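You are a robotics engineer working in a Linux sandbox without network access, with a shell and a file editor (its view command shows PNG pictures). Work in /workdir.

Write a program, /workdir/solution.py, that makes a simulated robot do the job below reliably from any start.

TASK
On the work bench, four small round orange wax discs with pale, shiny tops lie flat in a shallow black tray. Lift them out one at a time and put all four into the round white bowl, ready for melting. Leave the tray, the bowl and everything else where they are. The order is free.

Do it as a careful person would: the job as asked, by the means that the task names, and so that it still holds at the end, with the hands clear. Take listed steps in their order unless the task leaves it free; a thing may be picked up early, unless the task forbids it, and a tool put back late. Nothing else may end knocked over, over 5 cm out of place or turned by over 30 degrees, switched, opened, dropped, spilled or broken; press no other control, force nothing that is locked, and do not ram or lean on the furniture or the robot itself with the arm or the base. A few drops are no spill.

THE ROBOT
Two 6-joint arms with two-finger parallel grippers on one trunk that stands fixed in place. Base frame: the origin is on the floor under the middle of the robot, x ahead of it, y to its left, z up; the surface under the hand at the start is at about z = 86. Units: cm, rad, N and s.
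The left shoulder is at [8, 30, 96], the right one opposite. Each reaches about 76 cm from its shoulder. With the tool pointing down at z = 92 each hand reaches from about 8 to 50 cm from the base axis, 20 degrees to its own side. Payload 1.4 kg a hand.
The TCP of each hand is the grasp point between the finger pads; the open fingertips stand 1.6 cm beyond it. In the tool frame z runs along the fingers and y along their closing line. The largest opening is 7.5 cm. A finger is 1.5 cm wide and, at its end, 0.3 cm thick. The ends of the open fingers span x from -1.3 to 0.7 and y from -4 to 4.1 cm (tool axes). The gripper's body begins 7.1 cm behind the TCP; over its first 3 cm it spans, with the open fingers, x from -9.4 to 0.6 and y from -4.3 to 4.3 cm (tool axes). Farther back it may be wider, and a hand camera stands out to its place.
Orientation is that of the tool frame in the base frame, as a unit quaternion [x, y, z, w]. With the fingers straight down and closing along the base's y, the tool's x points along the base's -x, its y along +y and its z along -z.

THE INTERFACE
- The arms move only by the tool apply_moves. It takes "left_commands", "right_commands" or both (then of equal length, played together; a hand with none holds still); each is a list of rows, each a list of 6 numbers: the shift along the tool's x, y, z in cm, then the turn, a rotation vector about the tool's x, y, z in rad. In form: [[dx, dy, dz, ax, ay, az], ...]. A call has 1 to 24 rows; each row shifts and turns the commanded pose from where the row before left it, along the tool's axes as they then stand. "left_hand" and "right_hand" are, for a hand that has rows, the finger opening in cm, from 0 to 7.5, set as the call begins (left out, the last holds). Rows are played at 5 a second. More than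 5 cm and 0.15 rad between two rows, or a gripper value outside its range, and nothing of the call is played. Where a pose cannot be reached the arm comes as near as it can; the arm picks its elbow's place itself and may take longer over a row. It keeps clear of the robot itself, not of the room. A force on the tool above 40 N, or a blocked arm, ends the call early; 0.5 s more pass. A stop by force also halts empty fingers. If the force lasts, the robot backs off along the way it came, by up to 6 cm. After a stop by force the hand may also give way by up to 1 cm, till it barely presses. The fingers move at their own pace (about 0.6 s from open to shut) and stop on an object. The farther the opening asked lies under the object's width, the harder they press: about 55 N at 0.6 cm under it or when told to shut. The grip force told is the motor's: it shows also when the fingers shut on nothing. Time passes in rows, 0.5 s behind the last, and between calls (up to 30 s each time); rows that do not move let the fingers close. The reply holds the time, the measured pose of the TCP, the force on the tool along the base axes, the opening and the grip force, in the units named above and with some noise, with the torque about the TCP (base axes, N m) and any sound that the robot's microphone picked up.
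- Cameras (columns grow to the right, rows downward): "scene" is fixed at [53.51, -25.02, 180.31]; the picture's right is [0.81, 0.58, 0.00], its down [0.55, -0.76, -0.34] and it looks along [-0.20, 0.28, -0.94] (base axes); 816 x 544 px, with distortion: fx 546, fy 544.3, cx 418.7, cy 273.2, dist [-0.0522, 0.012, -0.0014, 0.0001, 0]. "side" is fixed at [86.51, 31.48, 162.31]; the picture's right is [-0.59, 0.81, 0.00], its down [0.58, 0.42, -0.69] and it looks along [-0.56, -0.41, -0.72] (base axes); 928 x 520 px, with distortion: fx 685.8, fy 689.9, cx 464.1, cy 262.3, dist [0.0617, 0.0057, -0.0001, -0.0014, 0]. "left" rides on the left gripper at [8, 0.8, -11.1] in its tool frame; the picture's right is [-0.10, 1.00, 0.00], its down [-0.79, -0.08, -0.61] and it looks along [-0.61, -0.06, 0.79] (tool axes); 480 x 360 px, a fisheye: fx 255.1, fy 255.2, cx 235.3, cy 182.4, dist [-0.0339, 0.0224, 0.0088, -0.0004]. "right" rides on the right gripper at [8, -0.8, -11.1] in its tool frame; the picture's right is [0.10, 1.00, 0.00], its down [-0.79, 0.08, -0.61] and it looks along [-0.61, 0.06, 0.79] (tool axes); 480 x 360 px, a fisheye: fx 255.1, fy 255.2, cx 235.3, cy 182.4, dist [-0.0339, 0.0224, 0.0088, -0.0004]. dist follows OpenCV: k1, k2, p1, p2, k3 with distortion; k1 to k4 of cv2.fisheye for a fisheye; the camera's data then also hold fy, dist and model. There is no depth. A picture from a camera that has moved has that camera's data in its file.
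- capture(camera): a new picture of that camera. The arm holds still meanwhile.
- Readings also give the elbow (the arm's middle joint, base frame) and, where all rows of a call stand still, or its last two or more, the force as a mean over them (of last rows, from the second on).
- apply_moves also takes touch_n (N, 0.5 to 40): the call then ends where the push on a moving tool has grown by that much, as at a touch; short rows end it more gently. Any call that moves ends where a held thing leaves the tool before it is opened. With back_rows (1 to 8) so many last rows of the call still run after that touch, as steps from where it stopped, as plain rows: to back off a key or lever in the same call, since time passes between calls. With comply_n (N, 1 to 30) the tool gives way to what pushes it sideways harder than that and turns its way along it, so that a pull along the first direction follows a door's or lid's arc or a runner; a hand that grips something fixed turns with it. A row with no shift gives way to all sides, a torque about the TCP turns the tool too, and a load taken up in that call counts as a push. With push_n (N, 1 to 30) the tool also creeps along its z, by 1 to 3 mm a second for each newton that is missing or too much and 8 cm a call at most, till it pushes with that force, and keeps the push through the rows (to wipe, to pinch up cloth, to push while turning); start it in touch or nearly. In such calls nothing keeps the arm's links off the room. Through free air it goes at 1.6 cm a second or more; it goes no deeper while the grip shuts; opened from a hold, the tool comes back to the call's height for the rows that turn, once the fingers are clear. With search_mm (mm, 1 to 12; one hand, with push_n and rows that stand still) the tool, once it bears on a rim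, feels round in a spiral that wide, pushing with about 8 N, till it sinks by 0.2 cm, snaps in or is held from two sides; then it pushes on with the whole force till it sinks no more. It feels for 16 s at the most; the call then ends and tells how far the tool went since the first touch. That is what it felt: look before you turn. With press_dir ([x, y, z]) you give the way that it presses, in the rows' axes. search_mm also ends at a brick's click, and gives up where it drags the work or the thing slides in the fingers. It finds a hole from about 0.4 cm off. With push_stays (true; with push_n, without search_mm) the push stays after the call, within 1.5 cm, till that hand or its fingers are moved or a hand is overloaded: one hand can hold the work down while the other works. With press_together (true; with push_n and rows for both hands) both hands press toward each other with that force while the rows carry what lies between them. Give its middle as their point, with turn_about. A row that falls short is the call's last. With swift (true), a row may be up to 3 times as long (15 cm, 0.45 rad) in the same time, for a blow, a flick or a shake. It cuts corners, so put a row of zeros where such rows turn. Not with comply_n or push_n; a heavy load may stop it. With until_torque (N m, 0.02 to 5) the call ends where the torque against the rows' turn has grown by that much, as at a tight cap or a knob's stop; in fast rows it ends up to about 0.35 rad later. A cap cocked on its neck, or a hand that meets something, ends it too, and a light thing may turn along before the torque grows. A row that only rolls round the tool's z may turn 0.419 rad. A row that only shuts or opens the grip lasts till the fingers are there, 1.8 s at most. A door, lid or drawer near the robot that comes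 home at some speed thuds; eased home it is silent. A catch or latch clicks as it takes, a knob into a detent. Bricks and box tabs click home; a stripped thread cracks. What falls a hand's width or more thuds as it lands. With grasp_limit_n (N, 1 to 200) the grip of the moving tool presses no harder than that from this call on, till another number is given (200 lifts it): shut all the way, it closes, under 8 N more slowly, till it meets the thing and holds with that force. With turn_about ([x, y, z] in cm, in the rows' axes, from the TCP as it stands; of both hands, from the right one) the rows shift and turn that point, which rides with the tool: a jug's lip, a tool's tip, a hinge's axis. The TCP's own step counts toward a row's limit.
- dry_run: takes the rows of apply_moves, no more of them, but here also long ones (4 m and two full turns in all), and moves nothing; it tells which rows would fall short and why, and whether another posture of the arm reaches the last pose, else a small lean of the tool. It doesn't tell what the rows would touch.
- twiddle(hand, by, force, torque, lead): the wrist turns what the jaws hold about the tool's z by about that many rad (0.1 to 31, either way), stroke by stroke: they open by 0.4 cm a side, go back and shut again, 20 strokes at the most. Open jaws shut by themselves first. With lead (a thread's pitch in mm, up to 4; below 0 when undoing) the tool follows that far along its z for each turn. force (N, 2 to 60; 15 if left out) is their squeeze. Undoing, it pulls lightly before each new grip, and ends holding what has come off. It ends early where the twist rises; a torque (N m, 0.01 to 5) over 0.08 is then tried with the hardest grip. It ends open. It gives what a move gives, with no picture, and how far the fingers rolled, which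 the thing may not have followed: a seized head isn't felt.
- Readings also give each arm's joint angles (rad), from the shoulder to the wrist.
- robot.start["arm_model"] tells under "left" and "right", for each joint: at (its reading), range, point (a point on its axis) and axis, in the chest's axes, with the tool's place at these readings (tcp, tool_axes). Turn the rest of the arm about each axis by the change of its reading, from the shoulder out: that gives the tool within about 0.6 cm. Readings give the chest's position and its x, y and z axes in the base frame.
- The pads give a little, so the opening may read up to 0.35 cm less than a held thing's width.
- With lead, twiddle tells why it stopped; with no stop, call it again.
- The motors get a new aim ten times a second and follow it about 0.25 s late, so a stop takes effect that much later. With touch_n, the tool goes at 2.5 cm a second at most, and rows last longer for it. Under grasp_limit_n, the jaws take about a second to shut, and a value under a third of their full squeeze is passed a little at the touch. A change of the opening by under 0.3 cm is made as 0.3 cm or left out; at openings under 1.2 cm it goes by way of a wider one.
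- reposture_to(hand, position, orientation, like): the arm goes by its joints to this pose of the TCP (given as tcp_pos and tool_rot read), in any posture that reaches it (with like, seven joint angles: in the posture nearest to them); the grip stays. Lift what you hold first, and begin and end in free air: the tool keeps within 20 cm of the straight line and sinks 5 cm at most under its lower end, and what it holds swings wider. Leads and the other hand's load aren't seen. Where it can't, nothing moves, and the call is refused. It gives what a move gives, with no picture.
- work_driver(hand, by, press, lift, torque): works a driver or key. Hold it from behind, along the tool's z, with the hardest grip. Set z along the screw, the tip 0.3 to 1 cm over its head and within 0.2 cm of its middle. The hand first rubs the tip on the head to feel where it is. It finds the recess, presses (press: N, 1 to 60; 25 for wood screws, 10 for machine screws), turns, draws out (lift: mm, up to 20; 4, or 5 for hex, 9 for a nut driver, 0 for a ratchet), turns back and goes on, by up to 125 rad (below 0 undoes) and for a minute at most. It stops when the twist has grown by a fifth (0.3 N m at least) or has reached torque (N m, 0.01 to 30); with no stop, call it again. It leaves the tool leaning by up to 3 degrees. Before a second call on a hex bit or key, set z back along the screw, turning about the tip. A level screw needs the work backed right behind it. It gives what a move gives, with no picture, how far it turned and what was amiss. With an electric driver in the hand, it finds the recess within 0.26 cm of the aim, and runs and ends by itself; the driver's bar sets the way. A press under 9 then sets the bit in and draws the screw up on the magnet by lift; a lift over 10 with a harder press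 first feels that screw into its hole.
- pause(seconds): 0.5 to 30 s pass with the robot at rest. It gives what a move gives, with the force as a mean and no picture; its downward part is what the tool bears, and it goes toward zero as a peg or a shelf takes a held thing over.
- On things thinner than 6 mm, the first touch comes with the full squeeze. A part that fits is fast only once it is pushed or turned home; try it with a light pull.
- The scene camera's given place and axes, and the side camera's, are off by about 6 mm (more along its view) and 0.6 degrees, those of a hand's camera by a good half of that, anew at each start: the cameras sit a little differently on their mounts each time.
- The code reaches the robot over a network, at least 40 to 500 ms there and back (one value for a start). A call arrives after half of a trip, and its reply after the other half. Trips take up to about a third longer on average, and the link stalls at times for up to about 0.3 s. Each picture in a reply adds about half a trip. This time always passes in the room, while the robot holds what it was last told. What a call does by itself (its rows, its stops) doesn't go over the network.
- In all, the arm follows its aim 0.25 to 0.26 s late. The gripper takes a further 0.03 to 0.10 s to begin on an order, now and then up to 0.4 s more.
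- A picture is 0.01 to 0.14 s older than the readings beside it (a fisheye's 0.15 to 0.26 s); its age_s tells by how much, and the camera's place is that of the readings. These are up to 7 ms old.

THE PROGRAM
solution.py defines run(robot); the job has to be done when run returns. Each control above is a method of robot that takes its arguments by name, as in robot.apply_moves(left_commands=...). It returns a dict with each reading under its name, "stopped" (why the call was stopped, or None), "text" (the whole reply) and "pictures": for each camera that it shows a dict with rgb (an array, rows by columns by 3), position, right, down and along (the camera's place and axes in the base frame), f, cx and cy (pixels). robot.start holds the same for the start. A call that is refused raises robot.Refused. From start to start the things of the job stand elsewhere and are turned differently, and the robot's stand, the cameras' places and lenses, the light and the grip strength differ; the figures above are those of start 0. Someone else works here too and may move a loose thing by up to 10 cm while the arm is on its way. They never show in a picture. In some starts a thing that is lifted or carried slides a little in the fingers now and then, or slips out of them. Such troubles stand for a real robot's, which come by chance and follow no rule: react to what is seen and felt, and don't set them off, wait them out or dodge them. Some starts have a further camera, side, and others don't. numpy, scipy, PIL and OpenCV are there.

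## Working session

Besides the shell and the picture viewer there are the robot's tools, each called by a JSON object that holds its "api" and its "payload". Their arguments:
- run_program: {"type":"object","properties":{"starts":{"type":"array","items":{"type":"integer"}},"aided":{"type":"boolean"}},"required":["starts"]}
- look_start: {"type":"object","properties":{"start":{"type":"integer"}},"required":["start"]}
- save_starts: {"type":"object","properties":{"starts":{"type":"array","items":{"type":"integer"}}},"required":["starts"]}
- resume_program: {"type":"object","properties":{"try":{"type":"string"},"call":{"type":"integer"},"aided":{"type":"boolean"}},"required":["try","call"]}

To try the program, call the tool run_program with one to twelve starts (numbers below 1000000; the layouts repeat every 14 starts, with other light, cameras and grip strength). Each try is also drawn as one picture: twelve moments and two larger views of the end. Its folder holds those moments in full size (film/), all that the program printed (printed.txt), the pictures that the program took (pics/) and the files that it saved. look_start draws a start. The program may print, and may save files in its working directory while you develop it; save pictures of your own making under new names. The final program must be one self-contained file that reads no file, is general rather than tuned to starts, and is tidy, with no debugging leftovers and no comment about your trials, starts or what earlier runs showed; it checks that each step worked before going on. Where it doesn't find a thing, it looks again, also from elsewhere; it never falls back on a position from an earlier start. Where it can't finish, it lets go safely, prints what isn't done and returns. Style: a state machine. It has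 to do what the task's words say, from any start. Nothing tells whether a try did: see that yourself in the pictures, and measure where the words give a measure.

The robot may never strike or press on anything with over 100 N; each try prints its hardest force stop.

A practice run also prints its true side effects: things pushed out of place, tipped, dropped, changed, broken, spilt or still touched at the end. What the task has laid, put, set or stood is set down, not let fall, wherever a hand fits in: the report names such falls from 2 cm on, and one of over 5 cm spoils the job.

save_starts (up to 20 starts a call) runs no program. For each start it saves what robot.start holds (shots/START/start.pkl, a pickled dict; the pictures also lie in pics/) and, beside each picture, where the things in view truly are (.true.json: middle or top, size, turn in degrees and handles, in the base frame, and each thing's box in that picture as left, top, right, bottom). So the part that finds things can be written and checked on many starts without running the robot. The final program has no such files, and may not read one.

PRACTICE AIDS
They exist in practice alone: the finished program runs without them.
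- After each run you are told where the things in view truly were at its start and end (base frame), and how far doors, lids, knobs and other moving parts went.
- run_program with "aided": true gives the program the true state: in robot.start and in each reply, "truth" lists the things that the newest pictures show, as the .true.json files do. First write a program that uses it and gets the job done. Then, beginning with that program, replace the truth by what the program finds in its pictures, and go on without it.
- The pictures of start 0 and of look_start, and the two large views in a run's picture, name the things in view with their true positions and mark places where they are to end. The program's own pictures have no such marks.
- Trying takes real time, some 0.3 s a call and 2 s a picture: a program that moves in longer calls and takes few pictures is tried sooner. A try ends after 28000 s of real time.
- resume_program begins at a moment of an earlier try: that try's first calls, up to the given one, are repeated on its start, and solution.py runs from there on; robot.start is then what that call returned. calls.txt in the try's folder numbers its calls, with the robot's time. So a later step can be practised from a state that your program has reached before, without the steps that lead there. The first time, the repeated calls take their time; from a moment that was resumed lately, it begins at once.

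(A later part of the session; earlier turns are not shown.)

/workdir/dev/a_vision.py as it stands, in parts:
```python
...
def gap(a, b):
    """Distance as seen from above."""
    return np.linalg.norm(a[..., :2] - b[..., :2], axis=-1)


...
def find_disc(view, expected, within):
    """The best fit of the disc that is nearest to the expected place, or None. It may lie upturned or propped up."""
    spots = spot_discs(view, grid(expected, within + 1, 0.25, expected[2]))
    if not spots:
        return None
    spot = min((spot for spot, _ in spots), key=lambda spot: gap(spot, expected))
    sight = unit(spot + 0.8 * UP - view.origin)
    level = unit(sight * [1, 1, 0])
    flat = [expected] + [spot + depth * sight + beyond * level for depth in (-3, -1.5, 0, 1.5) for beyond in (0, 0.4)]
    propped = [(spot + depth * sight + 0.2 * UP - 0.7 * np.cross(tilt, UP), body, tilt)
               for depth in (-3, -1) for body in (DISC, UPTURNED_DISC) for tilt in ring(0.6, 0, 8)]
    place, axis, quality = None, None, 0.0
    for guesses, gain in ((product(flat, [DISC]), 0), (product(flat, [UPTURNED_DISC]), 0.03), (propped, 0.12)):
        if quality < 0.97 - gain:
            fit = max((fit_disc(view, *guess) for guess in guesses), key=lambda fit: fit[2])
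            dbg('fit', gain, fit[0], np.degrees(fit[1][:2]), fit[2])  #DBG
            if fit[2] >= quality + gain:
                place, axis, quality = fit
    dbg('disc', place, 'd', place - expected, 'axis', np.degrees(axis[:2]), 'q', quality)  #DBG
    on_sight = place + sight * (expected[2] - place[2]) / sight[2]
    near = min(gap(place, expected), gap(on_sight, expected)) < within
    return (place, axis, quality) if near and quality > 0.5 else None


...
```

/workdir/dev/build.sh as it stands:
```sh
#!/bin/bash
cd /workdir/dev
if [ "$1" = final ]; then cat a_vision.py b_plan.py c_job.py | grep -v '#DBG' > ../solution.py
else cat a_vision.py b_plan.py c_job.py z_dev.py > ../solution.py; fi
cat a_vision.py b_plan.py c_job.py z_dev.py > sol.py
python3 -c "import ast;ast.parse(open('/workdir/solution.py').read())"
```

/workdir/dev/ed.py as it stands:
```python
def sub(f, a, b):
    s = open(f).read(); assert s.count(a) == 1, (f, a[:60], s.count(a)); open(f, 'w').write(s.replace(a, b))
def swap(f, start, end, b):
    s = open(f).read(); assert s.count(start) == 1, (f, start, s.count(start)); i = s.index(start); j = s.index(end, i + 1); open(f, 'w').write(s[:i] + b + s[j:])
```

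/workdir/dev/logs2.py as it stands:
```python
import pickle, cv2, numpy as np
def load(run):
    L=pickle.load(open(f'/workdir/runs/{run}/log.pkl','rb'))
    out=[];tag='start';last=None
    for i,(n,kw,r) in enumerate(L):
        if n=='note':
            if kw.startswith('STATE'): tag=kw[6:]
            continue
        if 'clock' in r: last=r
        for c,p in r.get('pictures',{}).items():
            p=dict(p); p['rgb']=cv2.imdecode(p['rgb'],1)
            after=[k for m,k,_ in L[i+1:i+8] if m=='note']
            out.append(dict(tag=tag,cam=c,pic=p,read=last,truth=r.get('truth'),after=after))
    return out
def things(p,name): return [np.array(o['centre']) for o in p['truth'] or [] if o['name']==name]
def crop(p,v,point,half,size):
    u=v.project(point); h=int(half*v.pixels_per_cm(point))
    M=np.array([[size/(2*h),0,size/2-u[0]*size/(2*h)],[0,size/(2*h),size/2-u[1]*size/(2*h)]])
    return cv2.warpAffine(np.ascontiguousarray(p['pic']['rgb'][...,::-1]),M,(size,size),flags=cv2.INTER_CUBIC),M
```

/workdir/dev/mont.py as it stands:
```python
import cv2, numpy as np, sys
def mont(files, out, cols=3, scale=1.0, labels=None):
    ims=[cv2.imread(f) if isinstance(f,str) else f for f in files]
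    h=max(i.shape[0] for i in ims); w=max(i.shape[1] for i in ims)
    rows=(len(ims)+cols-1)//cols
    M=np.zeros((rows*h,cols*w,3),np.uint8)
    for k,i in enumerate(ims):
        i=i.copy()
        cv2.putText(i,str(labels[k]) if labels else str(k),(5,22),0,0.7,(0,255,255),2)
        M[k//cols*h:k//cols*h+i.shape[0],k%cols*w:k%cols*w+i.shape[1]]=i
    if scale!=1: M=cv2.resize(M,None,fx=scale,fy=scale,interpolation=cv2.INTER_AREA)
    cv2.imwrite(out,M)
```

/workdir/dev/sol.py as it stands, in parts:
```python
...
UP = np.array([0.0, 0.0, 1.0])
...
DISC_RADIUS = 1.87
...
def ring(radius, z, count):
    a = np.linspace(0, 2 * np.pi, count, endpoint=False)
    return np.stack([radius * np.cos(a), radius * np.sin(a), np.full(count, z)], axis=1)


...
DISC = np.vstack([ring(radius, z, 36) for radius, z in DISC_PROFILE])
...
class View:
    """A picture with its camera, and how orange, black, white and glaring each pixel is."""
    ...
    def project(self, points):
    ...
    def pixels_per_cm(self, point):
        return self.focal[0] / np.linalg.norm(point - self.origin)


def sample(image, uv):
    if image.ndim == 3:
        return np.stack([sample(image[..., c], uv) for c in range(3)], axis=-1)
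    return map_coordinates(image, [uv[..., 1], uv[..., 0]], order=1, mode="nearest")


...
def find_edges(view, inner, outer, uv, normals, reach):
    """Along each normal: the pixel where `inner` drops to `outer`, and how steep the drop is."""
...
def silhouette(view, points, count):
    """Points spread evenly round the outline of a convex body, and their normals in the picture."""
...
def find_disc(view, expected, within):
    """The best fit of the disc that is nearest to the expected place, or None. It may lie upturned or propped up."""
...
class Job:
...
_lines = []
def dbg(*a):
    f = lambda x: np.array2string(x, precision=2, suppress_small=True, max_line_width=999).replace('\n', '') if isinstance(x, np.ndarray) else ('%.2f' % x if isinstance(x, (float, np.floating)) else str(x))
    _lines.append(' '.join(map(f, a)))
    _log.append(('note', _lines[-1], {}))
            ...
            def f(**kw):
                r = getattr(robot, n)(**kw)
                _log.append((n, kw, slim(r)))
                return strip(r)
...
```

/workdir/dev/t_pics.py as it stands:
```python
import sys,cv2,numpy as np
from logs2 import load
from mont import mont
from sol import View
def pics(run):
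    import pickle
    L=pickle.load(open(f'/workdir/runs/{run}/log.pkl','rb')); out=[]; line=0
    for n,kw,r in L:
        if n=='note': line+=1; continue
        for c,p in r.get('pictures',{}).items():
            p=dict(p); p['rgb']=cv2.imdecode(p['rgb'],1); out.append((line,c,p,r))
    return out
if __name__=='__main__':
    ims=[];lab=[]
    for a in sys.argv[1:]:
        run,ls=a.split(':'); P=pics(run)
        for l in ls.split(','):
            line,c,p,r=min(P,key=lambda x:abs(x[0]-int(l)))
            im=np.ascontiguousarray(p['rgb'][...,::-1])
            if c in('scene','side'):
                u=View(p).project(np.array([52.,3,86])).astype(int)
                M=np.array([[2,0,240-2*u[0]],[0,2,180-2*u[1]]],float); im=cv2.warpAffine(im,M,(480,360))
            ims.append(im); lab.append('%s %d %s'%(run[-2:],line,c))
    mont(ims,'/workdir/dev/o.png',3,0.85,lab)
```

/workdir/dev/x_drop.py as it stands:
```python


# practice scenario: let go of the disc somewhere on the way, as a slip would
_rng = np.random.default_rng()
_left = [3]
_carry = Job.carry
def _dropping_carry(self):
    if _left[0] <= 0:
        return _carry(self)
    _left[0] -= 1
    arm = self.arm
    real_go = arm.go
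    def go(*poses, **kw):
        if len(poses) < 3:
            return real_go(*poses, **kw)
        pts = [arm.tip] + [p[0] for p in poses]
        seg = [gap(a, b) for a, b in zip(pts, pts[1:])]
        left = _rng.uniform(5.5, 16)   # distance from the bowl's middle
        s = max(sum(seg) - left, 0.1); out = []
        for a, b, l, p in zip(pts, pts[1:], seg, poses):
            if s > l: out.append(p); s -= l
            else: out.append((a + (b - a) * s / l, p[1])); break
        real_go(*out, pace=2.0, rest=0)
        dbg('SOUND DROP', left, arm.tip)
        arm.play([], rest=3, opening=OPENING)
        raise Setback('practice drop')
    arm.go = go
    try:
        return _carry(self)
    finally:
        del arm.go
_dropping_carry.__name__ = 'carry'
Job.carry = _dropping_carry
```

```bash
cd /workdir/dev; cat > t_ov2.py <<'E'
"""overlay of find_disc at the 'disc' trace lines given"""
import sys,re,numpy as np,cv2,sol
from sol import *
from t_pics import pics
from mont import mont
def case(run,l,P=None,L=None):
    P=P or pics(run); L=L or open(f'../runs/{run}/trace.txt').read().split('\n')
    a,b=[np.array(x.split(),float) for x in re.findall(r'\[([^\]]*)\]',L[l-1])[:2]]
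    line,c,p,r=[x for x in P if x[0]<l][-1]
    v=View(p)
    # the logged place is in the corrected camera's frame: search in the raw frame from there
    return v,p,a
if __name__=='__main__':
  ims=[];lab=[]
  for a in sys.argv[1:]:
    run,ls=a.split(':'); P=pics(run)
    for l in map(int,ls.split(',')):
        v,p,exp=case(run,l,P)
        sol._lines.clear(); f=find_disc(v,exp,2.5)
        print(run,l,[x for x in sol._lines if x.startswith('disc')])
        if not f: f=(exp,UP,0)
        u=v.project(f[0]+0.8*UP); k=170/(2*DISC_RADIUS*v.pixels_per_cm(f[0]))
        M=np.array([[k,0,150-k*u[0]],[0,k,150-k*u[1]]]); im=cv2.warpAffine(np.ascontiguousarray(p['rgb'][...,::-1]),M,(300,300),flags=cv2.INTER_CUBIC)
        o=cv2.cvtColor(cv2.warpAffine((v.orange/1.6*255).astype(np.uint8),M,(300,300)),cv2.COLOR_GRAY2BGR)
        pts,nr=silhouette(v,Rotation.from_rotvec(np.cross(UP,f[1])).apply(DISC)+f[0],56)
        outer = abs(v.orange - np.median(sample(v.orange, v.project(f[0] + ring(3.2, 0, 24)))))
        fo,dr=find_edges(v,np.maximum(outer,v.glare),outer,v.project(pts),nr,max(0.1*v.pixels_per_cm(f[0]),1.5))
        for q,g,d in zip(v.project(pts),fo,dr):
            ok=np.linalg.norm(q-g)<1
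            cv2.circle(im,tuple((M@np.r_[g,1]).round().astype(int)),1,(255,0,0) if d<0.2 else (0,255,0) if ok else (0,0,255),-1)
        ims.append(np.vstack([im,o])); lab.append('%s %d %.2f'%(run[-2:],l,f[2]))
  mont(ims,'o.png',4,1,lab)
E
grep -n '^disc' ../runs/016_start16/trace.txt | awk '$NF<0.85' | cut -d: -f1 | tr '\n' ,; python3 t_ov2.py 016_start30:323,329,336 016_start16:$(grep -n '^disc' ../runs/016_start16/trace.txt | awk '$NF<0.85' | cut -d: -f1 | head -1)
```

```text
95,234,352,016_start30 323 ['disc [51.37 -2.86 86.75] d [-0.03 -0.6  -0.12] axis [-1.97  3.16] q 0.87']
016_start30 329 ['disc [51.26 -2.57 86.74] d [ 0.02 -0.64 -0.28] axis [-1.74  2.11] q 0.77']
016_start30 336 ['disc [51.24 -2.58 86.63] d [-0.07 -0.48 -0.33] axis [-1.18  2.32] q 0.69']
016_start16 95 ['disc [51.24 -0.56 86.86] d [ 0.08  0.13 -0.1 ] axis [-0.87  0.44] q 0.81']
```

View /workdir/dev/o.png

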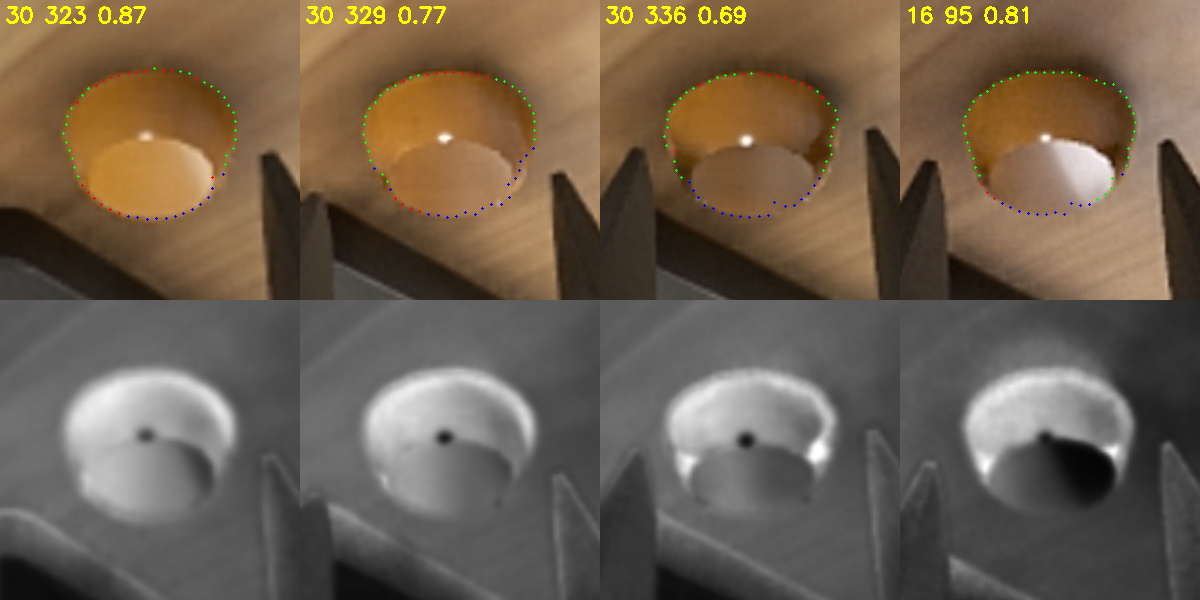

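```bash
cd /workdir/dev; python3 - <<'E'
from ed import *
sub('a_vision.py','''    if not spots:
        return None
    spot = min((spot for spot, _ in spots), key=lambda spot: gap(spot, expected))
''','''    dbg('spots', [round(float(s), 2) for _, s in spots])  #DBG
    spot = min((spot for spot, _ in spots), key=lambda spot: gap(spot, expected), default=expected)
''')
sub('a_vision.py','''    place, axis, quality = None, None, 0.0
''','''    place, axis, quality = expected, UP, 0.0
''')
sub('t_plan2.py','Pool(3)','Pool(2)')
E
./build.sh; OMP_NUM_THREADS=1 python3 t_plan2.py; ls ../runs/016_start16 ../runs/016_start16/film | head -40
```

```text
12 (-6.28, 11.28) t0.3  Sr c60 l22 s0 [ 2. -3.] rho1.7 | Sr c22 l22 s0 [ 1.8 -3.1] rho2.2 | Rr c22 l22 s0
12 (-3, 11.28) t0.9  Sr c40 l27 s0 [ 3.2 -1.7] rho2.2 | Rr c31 l31 s0
12 (0, 11.28) t0.9  Sr c47 l33 s15 [ 3.5 -1. ] rho2.2 | Sl c40 l40 s0 [-3.1 -1.8] rho2.2 | Rr c31 l31 s0
12 (0, 10.6) t0.6  Sr c32 l32 s0 [ 3.1 -1.9] rho2.2 | Rr c35 l35 s0
12 (3, 11.28) t0.9  Sl c56 l40 s-15 [-3.5 -1. ] rho2.2 | Sr c32 l32 s0 [ 3.1 -1.9] rho2.2 | Rr c35 l35 s0
12 (5.3, 11.28) t0.4  Sl c64 l45 s-15 [-3.4 -1. ] rho1.9 | Sl c39 l39 s0 [-3.1 -1.8] rho2.2 | Rr c29 l29 s0
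12 (6.28, 11.28) t0.2  Sl c75 l46 s0 [-3.1 -1.9] rho1.7 | Rr c37 l37 s0
12 (6.28, 8) t0.2  Rr c49 l42 s-15
12 (6.28, 0) t0.3  Rr c43 l36 s-15
12 (6.28, -11.28) t0.2  Sr c64 l31 s15 [-2.8  2.2] rho1.7 | Rr c26 l26 s0
12 (3, -11.28) t0.3  Sr c43 l26 s30 [-3.3  1.4] rho1.9 | Rr c26 l19 s30
12 (-3, -11.28) t0.4  Sr c34 l12 s-45 [3.3 1.4] rho1.9 | Rr c26 l19 s30
12 (-6.28, -11.28) t0.3  Sr c53 l7 s-15 [2.1 2.9] rho2.2 | Rr c9 l9 s0
12 (-6.28, 0) t0.1  Rr c18 l11 s-15
12 (-6.28, 9) t0.3  Rr c29 l21 s-30
12 (0, 15.4) t1.8  Sl c50 l30 s0 [3.  1.9] rho1.9 | Ll c33 l33 s0
12 (5, 15.4) t1.4  Sr c89 l51 s30 [-3.5  0.9] rho2.2 | Sl c36 l33 s15 [2.3 2.7] rho2.2 | Ll c37 l35 s15
0 (-6.28, 11.28) t0.3  Sr c51 l7 s-15 [ 2.6 -2.5] rho1.7 | Ll c27 l27 s0
0 (-3, 11.28) t0.1  Rr c24 l13 s60
0 (0, 11.28) t0.5  Sr c32 l18 s15 [ 3.4 -1.1] rho2.2 | Rr c28 l24 s30
0 (0, 10.6) t0.1  Rr c24 l19 s45
0 (3, 11.28) t0.5  Rr c48 l28 s45
0 (5.3, 11.28) t0.3  Sr c62 l34 s-45 [-2.7 -2.3] rho1.7 | Rr c21 l21 s0
0 (6.28, 11.28) t0.3  Sr c72 l32 s-30 [-2.1 -2.9] rho1.7 | Rr c23 l23 s0
0 (6.28, 8) t0.3  Rr c34 l27 s-15
0 (6.28, 0) t0.7  Rr c29 l22 s-15
0 (6.28, -11.28) t0.4  Sr c61 l18 s15 [-2.6  2.5] rho1.7 | Rr c13 l13 s0
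0 (3, -11.28) t1.0  Sr c28 l11 s45 [-3.5  0.8] rho2.2 | Rr c14 l7 s60
0 (-3, -11.28) t0.4  Sr c24 l7 s-45 [3.4 1.1] rho2.2 | Rr c13 l7 s60
0 (-6.28, -11.28) t0.2  Sr c53 l7 s0 [1.7 3.2] rho1.7 | Rr c7 l7 s0
0 (-6.28, 0) t0.1  Rr c14 l7 s-15
0 (-6.28, 9) t0.1  Rr c14 l7 s-15
0 (0, 15.4) t0.4  Sr c45 l26 s45 [-3.5  0.8] rho2.2 | Rr c26 l19 s45
0 (5, 15.4) t0.2  Sr c55 l31 s15 [-3.5  1. ] rho2.2 | Rr c38 l28 s30
10 (-6.28, 11.28) t0.8  Sl c50 l7 s45 [ 2. -3.] rho1.7 | Ll c7 l7 s0
10 (-3, 11.28) t0.0  Ll c17 l7 s-45
10 (0, 11.28) t0.0  Ll c17 l7 s-45
10 (0, 10.6) t0.0  Ll c10 l7 s-30
10 (3, 11.28) t0.0  Ll c18 l8 s-45
10 (5.3, 11.28) t0.8  Sl c33 l13 s0 [-3.2 -1.6] rho1.9 | Ll c11 l10 s0
10 (6.28, 11.28) t0.4  Sl c58 l15 s0 [-3.2 -1.7] rho2.2 | Ll c12 l11 s0
10 (6.28, 8) t0.0  Ll c28 l20 s30
10 (6.28, 0) t0.2  Rr c17 l9 s-30
10 (6.28, -11.28) t0.6  Sr c50 l7 s0 [-2.5  2.6] rho1.9 | Rr c7 l7 s0
10 (3, -11.28) t0.1  Rr c21 l7 s60
10 (-3, -11.28) t0.1  Rr c20 l7 s60
10 (-6.28, -11.28) t0.3  Sr c47 l7 s-30 [2.4 2.7] rho1.7 | Ll c28 l28 s0
10 (-6.28, 0) t0.0  Ll c21 l11 s45
10 (-6.28, 9) t0.0  Ll c17 l7 s45
10 (0, 15.4) t0.0  Ll c22 l7 s-60
10 (5, 15.4) t0.0  Ll c22 l7 s-60
../runs/016_start16:
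calls.txt
film
film.png
log.pkl
pics
printed.txt
solution.py
trace.txt

../runs/016_start16/film:
00_0s.png
01_23s.png
02_62s.png
03_80s.png
04_105s.png
05_126s.png
06_173s.png
07_217s.png
08_255s.png
09_309s.png
10_388s.png
11_413s.png
```

```bash
cd /workdir/dev; sed -i 's/_left = \[3\]/_left = [2]/; s/uniform(5.5, 16)/uniform(5.5, 19)/' x_drop.py; ./build.sh; cat x_drop.py >> ../solution.py
```

```text
(no output)
```

{"api": "run_program", "payload": {"starts": [14,19,22,24,30,32], "aided": true}}

```text
start 14: the program ran to its end; ended at 624 s after 348 calls; force stops 0; side effects: none; picture: runs/017_start14/film.png
truly, at the start (base frame, cm): wax disc middle [50.0, -22.2, 87.2], turned 90.0 degrees; washing bowl middle [47.1, 11.2, 89.1], turned -47.0 degrees; wax disc middle [50.0, -12.2, 87.2], turned 90.0 degrees; wax disc middle [56.0, -22.2, 87.2], turned 90.0 degrees; wax disc middle [56.0, -12.2, 87.2], turned 90.0 degrees; makeup tray middle [53.0, -17.2, 87.0], turned 90.0 degrees; cleaning cloth middle [50.7, 48.2, 86.3], its own corners [[60.0, 41.6, 86.3], [57.2, 57.1, 86.3], [41.7, 54.6, 86.3], [44.5, 39.1, 86.4]], 100% lying open; tablet drawer middle [57.5, -43.6, 72.8], slid to 0.0 (shut 0.0, open 33.0); comb middle [69.0, 21.8, 86.2], turned -94.0 degrees; battery drawer middle [57.5, 51.2, 72.8], slid to 0.0 (shut 0.0, open 33.0); pill crusher lever middle [72.0, -36.7, 95.6], turned to -75.0 degrees (shut -75.0, open 0.0); pill crusher middle [72.0, -40.5, 88.1], turned 0.0 degrees; saline bottle middle [73.0, -24.0, 91.4], turned -90.0 degrees; water jug middle [72.0, 40.8, 92.3], turned 90.0 degrees; saline bottle cap middle [73.0, -24.0, 96.3], turned -90.0 degrees; battery tester middle [71.0, -13.2, 87.5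], turned -90.0 degrees
truly, at the end (base frame, cm): wax disc middle [48.0, 13.5, 87.2], turned 131.0 degrees; washing bowl middle [47.0, 11.2, 89.1], turned -48.0 degrees; wax disc middle [48.9, 9.9, 87.2], turned 25.0 degrees; wax disc middle [47.6, 13.8, 88.8], turned 126.0 degrees; wax disc middle [44.6, 11.7, 87.2], turned 105.0 degrees; cleaning cloth middle [50.7, 48.2, 86.3], its own corners [[60.0, 41.6, 86.3], [57.2, 57.1, 86.3], [41.7, 54.6, 86.3], [44.5, 39.1, 86.4]], 100% lying open; makeup tray middle [53.3, -17.6, 87.0], turned 90.0 degrees; folded glasses middle [55.0, 66.0, 88.1], turned -100.0 degrees; tablet drawer middle [57.5, -43.6, 72.8], slid to 0.0 (shut 0.0, open 33.0); battery drawer middle [57.5, 51.2, 72.8], slid to 0.0 (shut 0.0, open 33.0); pill crusher lever middle [72.0, -36.7, 95.6], turned to -75.0 degrees (shut -75.0, open 0.0); water jug middle [72.0, 40.8, 92.3], turned 90.0 degrees; tablet middle [69.2, -52.3, 86.7], turned -90.0 degrees; pill crusher middle [72.0, -40.5, 88.1], turned 0.0 degrees; tablet middle [69.2, -55.5, 86.7], turned -90.0 degrees; second monday morning lid middle [46.1, -79.6, 88.1], turned to -0.0 degrees (shut 0.0, open 115.0)
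truly, parts that move: tablet drawer slides from 0 (shut) to 330 (open) mm: 0 at the start, 0 to 0 on the way, 0 at the end; battery drawer slides from 0 (shut) to 330 (open) mm: 0 at the start, 0 to 0 on the way, 0 at the end; pill crusher lever turns from -75 (shut) to 0 (open) degrees: -75 at the start, -75 to -75 on the way, -75 at the end; battery tester slider slides from 0 (shut) to 14 (open) mm: -0 at the start, -0 to -0 on the way, -0 at the end; dental drawer slides from 0 (shut) to 330 (open) mm: 0 at the start, 0 to 0 on the way, 0 at the end; second monday morning lid turns from 0 (shut) to 115 (open) degrees: -0 at the start, -0 to -0 on the way, -0 at the end
Setback in carry: practice drop
Setback in approach: the disc is not where it was
Setback in grip: the fingers don't get down beside the disc
Setback in approach: the disc is not where it was
Setback in carry: practice drop
Done: all discs are in the bowl.
attempts 15

start 19: the program ran to its end; ended at 443 s after 240 calls; force stops 0; side effects: warm bowl was pushed out of place; picture: runs/017_start19/film.png
truly, at the start (base frame, cm): wax disc middle [45.2, -12.0, 87.2], turned 90.0 degrees; washing bowl middle [50.2, 22.7, 89.1], turned -84.0 degrees; wax disc middle [45.2, -2.0, 87.2], turned 90.0 degrees; wax disc middle [51.2, -12.0, 87.2], turned 90.0 degrees; wax disc middle [51.2, -2.0, 87.2], turned 90.0 degrees; makeup tray middle [48.2, -7.0, 87.0], turned 90.0 degrees; tablet drawer middle [57.5, -38.6, 72.8], slid to 0.0 (shut 0.0, open 33.0); cleaning cloth middle [50.7, 53.2, 86.3], its own corners [[60.0, 46.6, 86.3], [57.2, 62.1, 86.3], [41.7, 59.6, 86.3], [44.5, 44.1, 86.4]], 100% lying open; pill crusher middle [72.0, -35.5, 88.1], turned 0.0 degrees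; pill crusher lever middle [72.0, -31.7, 95.6], turned to -75.0 degrees (shut -75.0, open 0.0); comb middle [64.2, 32.0, 86.2], turned -94.0 degrees; saline bottle middle [73.0, -19.0, 91.4], turned -90.0 degrees; tablet middle [69.2, -50.5, 86.7], turned -90.0 degrees; saline bottle cap middle [73.0, -19.0, 96.3], turned -90.0 degrees; battery tester slider middle [67.9, -6.5, 88.9], slid to -0.0 (shut 0.0, open 1.4); tablet dish middle [71.0, -50.5, 86.6], turned -90.0 degrees
truly, at the end (base frame, cm): wax disc middle [51.4, 23.9, 87.2], turned 97.0 degrees; washing bowl middle [49.5, 25.4, 89.1], turned -117.0 degrees; wax disc middle [47.0, 25.8, 87.2], turned 95.0 degrees; wax disc middle [50.3, 27.7, 87.2], turned 146.0 degrees; wax disc middle [49.2, 22.9, 88.1], turned 111.0 degrees; cleaning cloth middle [50.7, 53.2, 86.3], its own corners [[60.0, 46.6, 86.3], [57.2, 62.1, 86.3], [41.7, 59.6, 86.3], [44.5, 44.1, 86.4]], 100% lying open; comb middle [64.2, 32.0, 86.2], turned -94.0 degrees; tablet drawer middle [57.5, -38.6, 72.8], slid to 0.0 (shut 0.0, open 33.0); makeup tray middle [48.3, -9.1, 87.0], turned 90.0 degrees; water jug middle [67.2, 51.0, 92.3], turned 90.0 degrees; second monday morning lid middle [46.1, -74.6, 88.1], turned to -0.0 degrees (shut 0.0, open 115.0); folded glasses middle [55.0, 71.0, 88.1], turned -100.0 degrees; battery drawer middle [57.5, 56.2, 72.8], slid to 0.0 (shut 0.0, open 33.0); second tuesday morning lid middle [46.3, -77.4, 88.1], turned to -0.0 degrees (shut 0.0, open 115.0); tablet middle [69.2, -50.5, 86.7], turned -90.0 degrees; pill crusher lever middle [72.0, -31.7, 95.6], turned to -75.0 degrees (shut -75.0, open 0.0)
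truly, parts that move: tablet drawer slides from 0 (shut) to 330 (open) mm: 0 at the start, 0 to 0 on the way, 0 at the end; pill crusher lever turns from -75 (shut) to 0 (open) degrees: -75 at the start, -75 to -75 on the way, -75 at the end; battery tester slider slides from 0 (shut) to 14 (open) mm: -0 at the start, -0 to -0 on the way, -0 at the end; battery drawer slides from 0 (shut) to 330 (open) mm: 0 at the start, 0 to 0 on the way, 0 at the end; dental drawer slides from 0 (shut) to 330 (open) mm: 0 at the start, 0 to 0 on the way, 0 at the end; second monday morning lid turns from 0 (shut) to 115 (open) degrees: -0 at the start, -0 to -0 on the way, -0 at the end; second tuesday morning lid turns from 0 (shut) to 115 (open) degrees: -0 at the start, -0 to -0 on the way, -0 at the end
Setback in carry: practice drop
Setback in approach: the disc is not where it was
Setback in carry: practice drop
Setback in approach: the fingers don't get in beside the disc
Setback in approach: the fingers don't get in beside the disc
Setback in shove: the finger doesn't get in beside the disc
Setback in shove: the finger doesn't get in beside the disc
Done: all discs are in the bowl.
attempts 12

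start 22: the program ran to its end; ended at 469 s after 256 calls; force stops 0; side effects: none; picture: runs/017_start22/film.png
truly, at the start (base frame, cm): wax disc middle [50.0, -18.3, 87.2], turned 90.0 degrees; washing bowl middle [53.6, 19.6, 89.1], turned -104.0 degrees; wax disc middle [50.0, -8.3, 87.2], turned 90.0 degrees; wax disc middle [56.0, -18.3, 87.2], turned 90.0 degrees; wax disc middle [56.0, -8.3, 87.2], turned 90.0 degrees; makeup tray middle [53.0, -13.3, 87.0], turned 90.0 degrees; tablet drawer middle [57.5, -38.6, 72.8], slid to 0.0 (shut 0.0, open 33.0); cleaning cloth middle [50.7, 53.2, 86.3], its own corners [[60.0, 46.6, 86.3], [57.2, 62.1, 86.3], [41.7, 59.6, 86.3], [44.5, 44.1, 86.4]], 100% lying open; comb middle [69.0, 25.7, 86.2], turned -94.0 degrees; dental drawer middle [57.5, 8.5, 72.8], slid to 0.0 (shut 0.0, open 33.0); pill crusher middle [72.0, -35.5, 88.1], turned 0.0 degrees; pill crusher lever middle [72.0, -31.7, 95.6], turned to -75.0 degrees (shut -75.0, open 0.0); tablet middle [69.2, -47.3, 86.7], turned -90.0 degrees; saline bottle middle [73.0, -19.0, 91.4], turned -90.0 degrees; water jug middle [72.0, 44.7, 92.3], turned 90.0 degrees; battery drawer middle [57.5, 56.2, 72.8], slid to 0.0 (shut 0.0, open 33.0)
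truly, at the end (base frame, cm): wax disc middle [52.5, 17.5, 87.2], turned 124.0 degrees; washing bowl middle [53.5, 19.7, 89.1], turned -105.0 degrees; wax disc middle [51.6, 21.2, 87.2], turned 121.0 degrees; wax disc middle [53.6, 22.6, 88.0], turned 135.0 degrees; wax disc middle [55.8, 19.5, 87.2], turned 162.0 degrees; cleaning cloth middle [50.7, 53.2, 86.3], its own corners [[60.0, 46.6, 86.3], [57.2, 62.1, 86.3], [41.7, 59.6, 86.3], [44.5, 44.1, 86.4]], 100% lying open; makeup tray middle [53.8, -13.7, 87.0], turned 88.0 degrees; tablet drawer middle [57.5, -38.6, 72.8], slid to 0.0 (shut 0.0, open 33.0); second monday morning lid middle [46.1, -74.6, 88.1], turned to -0.0 degrees (shut 0.0, open 115.0); folded glasses middle [55.0, 71.0, 88.1], turned -100.0 degrees; battery drawer middle [57.5, 56.2, 72.8], slid to 0.0 (shut 0.0, open 33.0); tablet middle [69.2, -47.3, 86.7], turned -90.0 degrees; second tuesday morning lid middle [46.3, -77.4, 88.1], turned to -0.0 degrees (shut 0.0, open 115.0); tablet middle [69.2, -50.5, 86.7], turned -90.0 degrees; water jug middle [72.0, 44.7, 92.3], turned 90.0 degrees; pill crusher lever middle [72.0, -31.7, 95.6], turned to -75.0 degrees (shut -75.0, open 0.0)
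truly, parts that move: tablet drawer slides from 0 (shut) to 330 (open) mm: 0 at the start, 0 to 0 on the way, 0 at the end; dental drawer slides from 0 (shut) to 330 (open) mm: 0 at the start, 0 to 0 on the way, 0 at the end; pill crusher lever turns from -75 (shut) to 0 (open) degrees: -75 at the start, -75 to -75 on the way, -75 at the end; battery drawer slides from 0 (shut) to 330 (open) mm: 0 at the start, 0 to 0 on the way, 0 at the end; battery tester slider slides from 0 (shut) to 14 (open) mm: -0 at the start, -0 to -0 on the way, -0 at the end; second monday morning lid turns from 0 (shut) to 115 (open) degrees: -0 at the start, -0 to -0 on the way, -0 at the end; second tuesday morning lid turns from 0 (shut) to 115 (open) degrees: -0 at the start, -0 to -0 on the way, -0 at the end
Setback in approach: the disc is not where it was
Setback in carry: practice drop
Setback in carry: practice drop
Done: all discs are in the bowl.
attempts 11

start 24: the program ran to its end; ended at 306 s after 156 calls; force stops 0; side effects: none; picture: runs/017_start24/film.png
truly, at the start (base frame, cm): wax disc middle [40.5, -12.0, 87.2], turned 90.0 degrees; washing bowl middle [44.4, 31.0, 89.1], turned 33.0 degrees; wax disc middle [40.5, -2.0, 87.2], turned 90.0 degrees; wax disc middle [46.5, -12.0, 87.2], turned 90.0 degrees; wax disc middle [46.5, -2.0, 87.2], turned 90.0 degrees; tablet drawer middle [52.5, -38.6, 72.8], slid to 0.0 (shut 0.0, open 33.0); makeup tray middle [43.5, -7.0, 87.0], turned 90.0 degrees; cleaning cloth middle [45.7, 53.2, 86.3], its own corners [[55.0, 46.6, 86.3], [52.2, 62.1, 86.3], [36.7, 59.6, 86.3], [39.5, 44.1, 86.4]], 100% lying open; pill crusher middle [67.0, -35.5, 88.1], turned 0.0 degrees; pill crusher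 lever middle [67.0, -31.7, 95.6], turned to -75.0 degrees (shut -75.0, open 0.0); comb middle [59.5, 32.0, 86.2], turned -94.0 degrees; tablet middle [64.2, -47.3, 86.7], turned -90.0 degrees; saline bottle middle [68.0, -19.0, 91.4], turned -90.0 degrees; saline bottle cap middle [68.0, -19.0, 96.3], turned -90.0 degrees; tablet middle [64.2, -50.5, 86.7], turned -90.0 degrees; tablet middle [67.8, -47.3, 86.7], turned -90.0 degrees
truly, at the end (base frame, cm): wax disc middle [44.3, 28.5, 87.2], turned 139.0 degrees; washing bowl middle [44.4, 31.0, 89.1], turned 33.0 degrees; wax disc middle [46.9, 31.3, 87.2], turned -176.0 degrees; wax disc middle [44.0, 33.4, 88.0], turned 140.0 degrees; wax disc middle [42.2, 31.6, 87.2], turned 132.0 degrees; cleaning cloth middle [45.7, 53.2, 86.3], its own corners [[55.0, 46.6, 86.3], [52.2, 62.1, 86.3], [36.7, 59.6, 86.3], [39.5, 44.1, 86.4]], 100% lying open; comb middle [59.5, 32.0, 86.2], turned -94.0 degrees; tablet drawer middle [52.5, -38.6, 72.8], slid to 0.0 (shut 0.0, open 33.0); water jug middle [62.5, 51.0, 92.3], turned 90.0 degrees; tablet middle [64.2, -47.3, 86.7], turned -90.0 degrees; tablet middle [64.2, -50.5, 86.7], turned -90.0 degrees; pill crusher lever middle [67.0, -31.7, 95.6], turned to -75.0 degrees (shut -75.0, open 0.0); battery drawer middle [52.5, 56.2, 72.8], slid to 0.0 (shut 0.0, open 33.0); folded glasses middle [50.0, 71.0, 88.1], turned -100.0 degrees; makeup tray middle [44.3, -6.4, 87.0], turned 90.0 degrees; second monday morning lid middle [41.1, -74.6, 88.1], turned to -0.0 degrees (shut 0.0, open 115.0)
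truly, parts that move: tablet drawer slides from 0 (shut) to 330 (open) mm: 0 at the start, 0 to 0 on the way, 0 at the end; pill crusher lever turns from -75 (shut) to 0 (open) degrees: -75 at the start, -75 to -75 on the way, -75 at the end; battery tester slider slides from 0 (shut) to 14 (open) mm: -0 at the start, -0 to -0 on the way, -0 at the end; second monday morning lid turns from 0 (shut) to 115 (open) degrees: -0 at the start, -0 to -0 on the way, -0 at the end; battery drawer slides from 0 (shut) to 330 (open) mm: 0 at the start, 0 to 0 on the way, 0 at the end; dental drawer slides from 0 (shut) to 330 (open) mm: 0 at the start, 0 to 0 on the way, 0 at the end
Setback in carry: practice drop
Setback in carry: practice drop
Done: all discs are in the bowl.
attempts 6

start 30: the program ran to its end; ended at 490 s after 252 calls; force stops 0; side effects: none; picture: runs/017_start30/film.png
truly, at the start (base frame, cm): wax disc middle [55.0, -22.7, 87.2], turned 90.0 degrees; washing bowl middle [52.5, 18.8, 89.1], turned -169.0 degrees; wax disc middle [55.0, -12.7, 87.2], turned 90.0 degrees; wax disc middle [61.0, -22.7, 87.2], turned 90.0 degrees; wax disc middle [61.0, -12.7, 87.2], turned 90.0 degrees; makeup tray middle [58.0, -17.7, 87.0], turned 90.0 degrees; cleaning cloth middle [55.7, 48.2, 86.3], its own corners [[65.0, 41.6, 86.3], [62.2, 57.1, 86.3], [46.7, 54.6, 86.3], [49.5, 39.1, 86.4]], 100% lying open; tablet drawer middle [62.5, -43.6, 72.8], slid to 0.0 (shut 0.0, open 33.0); battery drawer middle [62.5, 51.2, 72.8], slid to 0.0 (shut 0.0, open 33.0); comb middle [74.0, 21.3, 86.2], turned -94.0 degrees; dental drawer middle [62.5, 3.5, 72.8], slid to 0.0 (shut 0.0, open 33.0); pill crusher lever middle [77.0, -36.7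, 95.6], turned to -75.0 degrees (shut -75.0, open 0.0); pill crusher middle [77.0, -40.5, 88.1], turned 0.0 degrees; saline bottle middle [78.0, -24.0, 91.4], turned -90.0 degrees; water jug middle [77.0, 40.3, 92.3], turned 90.0 degrees; saline bottle cap middle [78.0, -24.0, 96.3], turned -90.0 degrees
truly, at the end (base frame, cm): wax disc middle [53.0, 21.2, 87.2], turned 150.0 degrees; washing bowl middle [52.5, 18.8, 89.1], turned -169.0 degrees; wax disc middle [54.4, 17.8, 87.2], turned 123.0 degrees; wax disc middle [52.1, 21.2, 88.8], turned 140.0 degrees; wax disc middle [50.0, 18.8, 87.2], turned 113.0 degrees; cleaning cloth middle [55.7, 48.2, 86.3], its own corners [[65.0, 41.6, 86.3], [62.2, 57.1, 86.3], [46.7, 54.6, 86.3], [49.5, 39.1, 86.4]], 100% lying open; makeup tray middle [58.3, -18.5, 87.0], turned 90.0 degrees; folded glasses middle [60.0, 66.0, 88.1], turned -100.0 degrees; tablet drawer middle [62.5, -43.6, 72.8], slid to 0.0 (shut 0.0, open 33.0); battery drawer middle [62.5, 51.2, 72.8], slid to 0.0 (shut 0.0, open 33.0)
truly, parts that move: tablet drawer slides from 0 (shut) to 330 (open) mm: 0 at the start, 0 to 0 on the way, 0 at the end; battery drawer slides from 0 (shut) to 330 (open) mm: 0 at the start, 0 to 0 on the way, 0 at the end; dental drawer slides from 0 (shut) to 330 (open) mm: 0 at the start, 0 to 0 on the way, 0 at the end; pill crusher lever turns from -75 (shut) to 0 (open) degrees: -75 at the start, -75 to -75 on the way, -75 at the end; battery tester slider slides from 0 (shut) to 14 (open) mm: -0 at the start, -0 to -0 on the way, -0 at the end
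Setback in carry: practice drop
Setback in carry: practice drop
Done: all discs are in the bowl.
attempts 10

start 32: the program ran to its end; ended at 948 s after 436 calls; force stops 0; side effects: wax disc was dropped, not set down; wax disc was dropped, not set down; wax disc was let fall 9 cm into its place; wax disc was let fall 8 cm into its place; picture: runs/017_start32/film.png
truly, at the start (base frame, cm): wax disc middle [46.0, -17.0, 87.2], turned 90.0 degrees; washing bowl middle [49.6, 18.6, 89.1], turned -93.0 degrees; wax disc middle [46.0, -7.0, 87.2], turned 90.0 degrees; wax disc middle [52.0, -17.0, 87.2], turned 90.0 degrees; wax disc middle [52.0, -7.0, 87.2], turned 90.0 degrees; makeup tray middle [49.0, -12.0, 87.0], turned 90.0 degrees; cleaning cloth middle [50.7, 48.2, 86.3], its own corners [[60.0, 41.6, 86.3], [57.2, 57.1, 86.3], [41.7, 54.6, 86.3], [44.5, 39.1, 86.4]], 100% lying open; tablet drawer middle [57.5, -43.6, 72.8], slid to 0.0 (shut 0.0, open 33.0); pill crusher lever middle [72.0, -36.7, 95.6], turned to -75.0 degrees (shut -75.0, open 0.0); pill crusher middle [72.0, -40.5, 88.1], turned 0.0 degrees; saline bottle middle [73.0, -24.0, 91.4], turned -90.0 degrees; comb middle [65.0, 27.0, 86.2], turned -94.0 degrees; battery tester slider middle [68.7, -11.5, 88.9], slid to -0.0 (shut 0.0, open 1.4); saline bottle cap middle [73.0, -24.0, 96.3], turned -90.0 degrees; battery tester middle [67.0, -8.0, 87.5], turned -90.0 degrees; tablet middle [69.2, -52.3, 86.7], turned -90.0 degrees
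truly, at the end (base frame, cm): 
truly, parts that move: tablet drawer slides from 0 (shut) to 330 (open) mm: 0 at the start, 0 to 0 on the way, 0 at the end; pill crusher lever turns from -75 (shut) to 0 (open) degrees: -75 at the start, -75 to -75 on the way, -75 at the end; battery tester slider slides from 0 (shut) to 14 (open) mm: -0 at the start, -0 to -0 on the way, -0 at the end; battery drawer slides from 0 (shut) to 330 (open) mm: 0 at the start, 0 to 0 on the way, 0 at the end; dental drawer slides from 0 (shut) to 330 (open) mm: 0 at the start, 0 to 0 on the way, 0 at the end
Setback in carry: practice drop
Setback in approach: the disc is not where it was
Setback in approach: the disc is not where it was
Setback in approach: the disc is not where it was
Setback in carry: practice drop
Setback in approach: the fingers don't get in beside the disc
Setback in approach: the fingers don't get in beside the disc
Setback in approach: the fingers don't get in beside the disc
Setback in approach: the disc is not where it was
Setback in approach: the disc is not where it was
Setback in approach: the disc is not where it was
Setback in approach: the fingers don't get in beside the disc
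Setback in approach: the disc is not where it was
Setback in approach: the disc is not where it was
Setback in approach: the disc is not where it was
Setback in approach: the fingers don't get in beside the disc
Setback in approach: the disc is not where it was
Setback in approach: the disc is not where it was
Setback in approach: the disc is not where it was
Setback in approach: the fingers don't get in beside the disc
Setback in approach: the disc is not where it was
Setback in approach: the disc is not where it was
Setback in approach: the disc is not where it was
Setback in grip: the fingers don't get down beside the disc
Setback in approach: the disc is not where it was
Not done: 2 of the 4 discs are not known to be in the bowl.
attempts 30
```

```bash
cd /workdir/dev; ./build.sh; python3 t_sum2.py $(cd ../runs; ls -d 017_*)
```

```text
== 017_start14

25 r [50.0,-12.2,87.2] b23.6 8.0 0 room 4.0 lean 8 >T dz0.1 | l8 w3.69 dz0.1
82 l [49.0,-7.8,87.2] b19.1 29.0 0 room 3.9 lean 8 dz-0.1 | l27 w3.66 DROP 9.45 
134 r [46.4,2.2,86.8] b9.0 84.2 45 room 1.4 lean 40 >T q.70 q.72 q.39
186 r [46.3,2.2,86.8] b9.0 89.2 45 room 1.4 lean 40 >T q.56 q.59 BLK
241 r [46.3,2.2,86.8] b9.0 94.2 45 room 1.4 lean 40 >T q.59 q.80
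297 r [46.3,2.2,86.8] b9.0 99.2 45 room 1.4 lean 40 >T q.57 q.62 dz0.3 | l44 w3.64 dz0.4
371 l [49.4,-7.5,87.2] b18.9 26.0 0 room 3.5 lean 8 dz-0.1 | l27 w3.67 DROP 17.87
424 r [48.5,-6.7,87.2] b18.0 13.7 45 room 2.4 lean 8 >T dz0.1 | l11 w3.67 dz0.0
479 l [49.4,-8.3,87.2] b19.6 26.0 0 room 3.9 lean 8 dz-0.1 | l28 w3.70 BOWL dz0.0
546 r [56.1,-12.4,87.2] b25.3 20.0 0 room 5.2 lean 8 >T dz0.1 | l20 w3.70 dz0.1
601 l [49.2,-9.1,87.2] b20.4 27.0 0 room 4.0 lean 8 dz-0.1 | l29 w3.67 BOWL dz0.2
668 r [50.2,-22.6,87.2] b34.0 8.0 0 room 4.0 lean 8 >T dz0.0 | l9 w3.64 dz0.2
724 l [49.0,-8.6,87.2] b19.9 27.0 0 room 4.0 lean 8 dz-0.1 | l29 w3.67 BOWL dz0.2
789 r [56.1,-22.5,87.2] b34.9 14.0 0 room 5.2 lean 8 >T dz0.1 | l16 w3.66 dz0.2
842 l [49.3,-8.9,87.2] b20.2 28.0 0 room 4.2 lean 8 dz-0.1 | l30 w3.67 BOWL dz0.2
== 017_start19

24 l [45.2,-2.0,87.2] b25.2 17.0 0 room 4.1 lean 8 dz-0.1 | l15 w3.69 DROP 14.75
76 l [51.2,-2.0,87.2] b24.7 26.0 0 room 5.0 lean 8 q.00
104 l [44.3,2.2,87.2] b21.3 9.0 0 room 4.1 lean 8 dz0.0 | l8 w3.69 DROP 10.91
156 l [50.2,11.7,86.8] b11.0 24.6 -45 room 3.8 lean 8 q.62 q.73 q.80 BLK
202 l [50.2,11.7,86.8] b11.0 27.9 -45 room 3.8 lean 8 q.55 q.78 q.73 BLK
248 l [50.0,11.5,86.8] b11.2 22.8 -60 room 4.0 lean 8 shove [3.5 0.4 0. ] q.69 q.72 q.80 BLK dz3.6
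299 l [45.3,-11.9,87.2] b34.9 24.0 0 room 4.2 lean 8 dz-0.0 | l30 w3.65 BOWL dz0.2
363 l [50.0,11.5,86.8] b11.2 27.8 -60 room 4.0 lean 8 shove [3.5 0.4 0. ] q.57 q.73 q.71 BLK dz6.4
414 l [43.9,8.0,86.8] b18.3 11.1 -30 room 3.4 lean 8 dz0.2 | l7 w3.65 BOWL dz0.0
487 r [51.2,-13.9,87.2] b39.3 10.0 0 room 5.0 lean 8 >T dz0.0 | l11 w3.69 dz0.2
541 l [44.0,-0.5,87.2] b26.5 13.0 0 room 4.1 lean 8 dz0.0 | l10 w3.69 BOWL dz0.2
605 l [50.0,11.5,86.8] b13.9 20.0 0 room 6.7 lean 8 q.78 q.72 dz0.0 | l8 w3.69 BOWL dz0.2
== 017_start22

24 r [50.0,-8.3,87.2] b28.1 14.0 0 room 4.2 lean 8 >T
51 r [56.0,-8.3,87.2] b28.0 25.0 0 room 3.2 lean 8 >T dz0.1 | l24 w3.67 dz0.2
105 l [49.1,-3.9,87.2] b23.9 25.0 0 room 3.5 lean 8 dz0.0 | l23 w3.66 DROP 18.70
156 l [49.4,2.7,86.8] b17.4 23.5 -45 room 2.6 lean 8 q.78 q.75 dz0.1 | l21 w3.69 DROP 15.88
221 l [49.9,4.8,86.8] b15.3 13.0 0 room 4.7 lean 8 dz0.1 | l14 w3.69 BOWL dz0.1
292 r [54.0,-13.0,87.2] b32.6 20.0 0 room 3.9 lean 8 >T dz0.1 | l17 w3.69 dz0.1
344 l [49.4,-4.2,87.2] b24.2 26.0 0 room 4.0 lean 8 dz0.1 | l24 w3.69 BOWL dz0.2
407 r [50.2,-18.2,87.2] b38.0 8.0 0 room 4.1 lean 8 >T dz0.0 | l5 w3.69 dz0.1
459 l [49.9,-4.4,87.2] b24.4 26.0 0 room 3.9 lean 8 dz0.0 | l27 w3.69 BOWL dz0.1
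521 r [56.5,-18.5,87.2] b38.3 22.0 0 room 5.1 lean 8 >T dz0.1 | l18 w3.69 dz0.2
571 l [50.3,-4.1,87.2] b24.0 27.0 0 room 3.5 lean 8 dz0.1 | l26 w3.69 BOWL dz0.2
== 017_start24

22 l [40.5,-2.0,87.2] b33.2 8.0 0 room 4.0 lean 8 dz0.1 | l6 w3.64 DROP 17.78
72 l [43.6,11.9,86.8] b19.1 8.0 0 room 5.0 lean 8 dz0.0 | l11 w3.67 DROP 12.36
124 l [45.7,18.5,86.8] b12.6 11.0 -30 room 5.0 lean 8 dz0.1 | l8 w3.70 BOWL dz0.1
197 l [46.6,-1.9,87.2] b33.0 16.0 0 room 5.3 lean 8 dz0.1 | l16 w3.70 BOWL dz0.0
259 l [40.7,-11.8,87.2] b43.0 20.0 0 room 4.1 lean 8 dz0.0 | l22 w3.70 BOWL dz0.1
319 l [46.9,-11.7,87.2] b42.8 28.0 0 room 5.4 lean 8 dz0.1 | l31 w3.67 BOWL dz-0.0
== 017_start30

25 r [55.0,-12.7,87.2] b31.6 15.0 0 room 4.0 lean 8 >B dz0.0 | l17 w3.70 dz0.1 BLK
81 l [51.0,-0.3,86.8] b19.2 20.0 0 room 3.9 lean 8 q.83 q.67 dz0.1 | l22 w3.70 DROP 18.25
139 l [50.8,0.2,86.8] b18.7 15.0 0 room 4.4 lean 8 q.81 q.73 dz-0.0 | l22 w3.70 DROP 15.37
196 l [51.5,2.8,86.8] b16.0 14.0 0 room 6.9 lean 8 q.79 dz0.0 | l20 w3.70 BOWL dz0.2
272 r [61.0,-12.8,87.2] b32.7 24.0 0 room 5.2 lean 8 >B dz0.0 | l29 w3.67 dz0.2 BLK
328 l [51.5,-0.2,86.8] b19.0 17.0 0 room 4.0 lean 8 q.75 q.67 dz0.0 | l23 w3.70 BOWL dz0.1
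396 r [55.2,-22.9,87.2] b41.8 8.0 0 room 4.1 lean 8 >B dz0.0 | l11 w3.67 dz0.1 BLK
452 l [51.0,-0.9,86.8] b19.8 17.0 0 room 3.7 lean 8 q.76 q.71 dz-0.0 | l23 w3.65 BOWL dz0.0
521 r [61.2,-23.1,87.2] b42.8 20.0 0 room 5.2 lean 8 >B dz0.0 | l24 w3.67 dz0.2 BLK
575 l [50.9,-1.4,86.8] b20.3 17.6 0 room 3.4 lean 8 q.77 q.69 dz0.0 | l23 w3.65 BOWL dz0.1
== 017_start32

24 l [46.0,-7.0,87.2] b25.9 24.0 0 room 4.1 lean 8 dz-0.1 | l24 w3.65 DROP 9.03  heard: thu
77 l [48.3,8.6,86.8] b10.1 37.8 -75 room 2.6 lean 8 q.00
108 l [48.3,8.6,86.8] b10.1 38.5 -75 room 2.6 lean 8 shove [ 3.5 -0.7 0. ] q.00
139 r [48.3,8.6,86.8] b10.1 39.5 45 room 2.6 lean 8 >T q.65 q.49
191 r [52.2,-7.0,87.2] b25.7 20.0 0 room 5.1 lean 8 >T dz0.1 | l17 w3.65 dz0.2
246 l [45.5,-2.6,87.2] b21.6 17.0 0 room 3.7 lean 8 dz-0.0 | l16 w3.65 DROP 11.46
298 l  12.5 -45 room 2.4 lean 8 q.75 q.71 BLK
345 l  17.5 -45 room 2.4 lean 8 q.70 q.72 BLK
391 l  22.5 -45 room 2.4 lean 8 q.80 q.77 BLK
436 l  48.1 -75 room 2.4 lean 8 q.00
467 r  25.0 15 room 2.5 lean 8 >T q.70 q.72 q.58 q.43
520 r  8.0 0 room 4.1 lean 8 >T dz0.1 | l7 w3.69 dz0.1
574 l  26.0 0 room 4.0 lean 8 dz-0.0 | l17 w3.69 BOWL dz0.2
640 r  46.3 30 room 2.4 lean 8 shove [ 3.4 -1.1 0. ] q.54
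680 l  27.5 -45 room 2.5 lean 8 q.81 q.73 q.76 BLK
728 r  15.0 0 room 5.2 lean 8 >T dz0.0 | l10 w3.69 dz0.1
782 l  24.0 0 room 4.2 lean 8 dz0.0 | l18 w3.69 BOWL dz0.0
848 r  49.4 45 room 2.4 lean 8 >T q.80 q.51
892 r  29.5 15 room 2.5 lean 8 >T q.74 q.67 q.61 q.44
944 l  52.9 -75 room 2.4 lean 8 shove [ 3.5 -0.7 0. ] q.78
975 l  32.5 -45 room 2.5 lean 8 q.73 q.70 BLK
1022 l  53.1 -75 room 2.4 lean 8 q.74
1053 r  34.5 15 room 2.5 lean 8 >T q.69 q.71 q.63 q.41
1106 r  53.8 45 room 2.4 lean 8 >T q.79 q.64
1150 l  37.5 -45 room 2.4 lean 8 q.80 q.79 q.75 BLK
1196 l  57.9 -75 room 2.4 lean 8 shove [ 3.5 -0.7 0. ] q.00
1227 r  39.5 15 room 2.5 lean 8 >T q.71 q.72 q.48
1270 r  51.4 30 room 2.4 lean 40 shove [ 3.4 -1.1 -0. ] q.71 q.46
1312 l  45.5 -75 room 2.4 lean 8 q.77 q.71 BLK
1371 l  56.3 -75 room 2.4 lean 8 q.75 q.00
```

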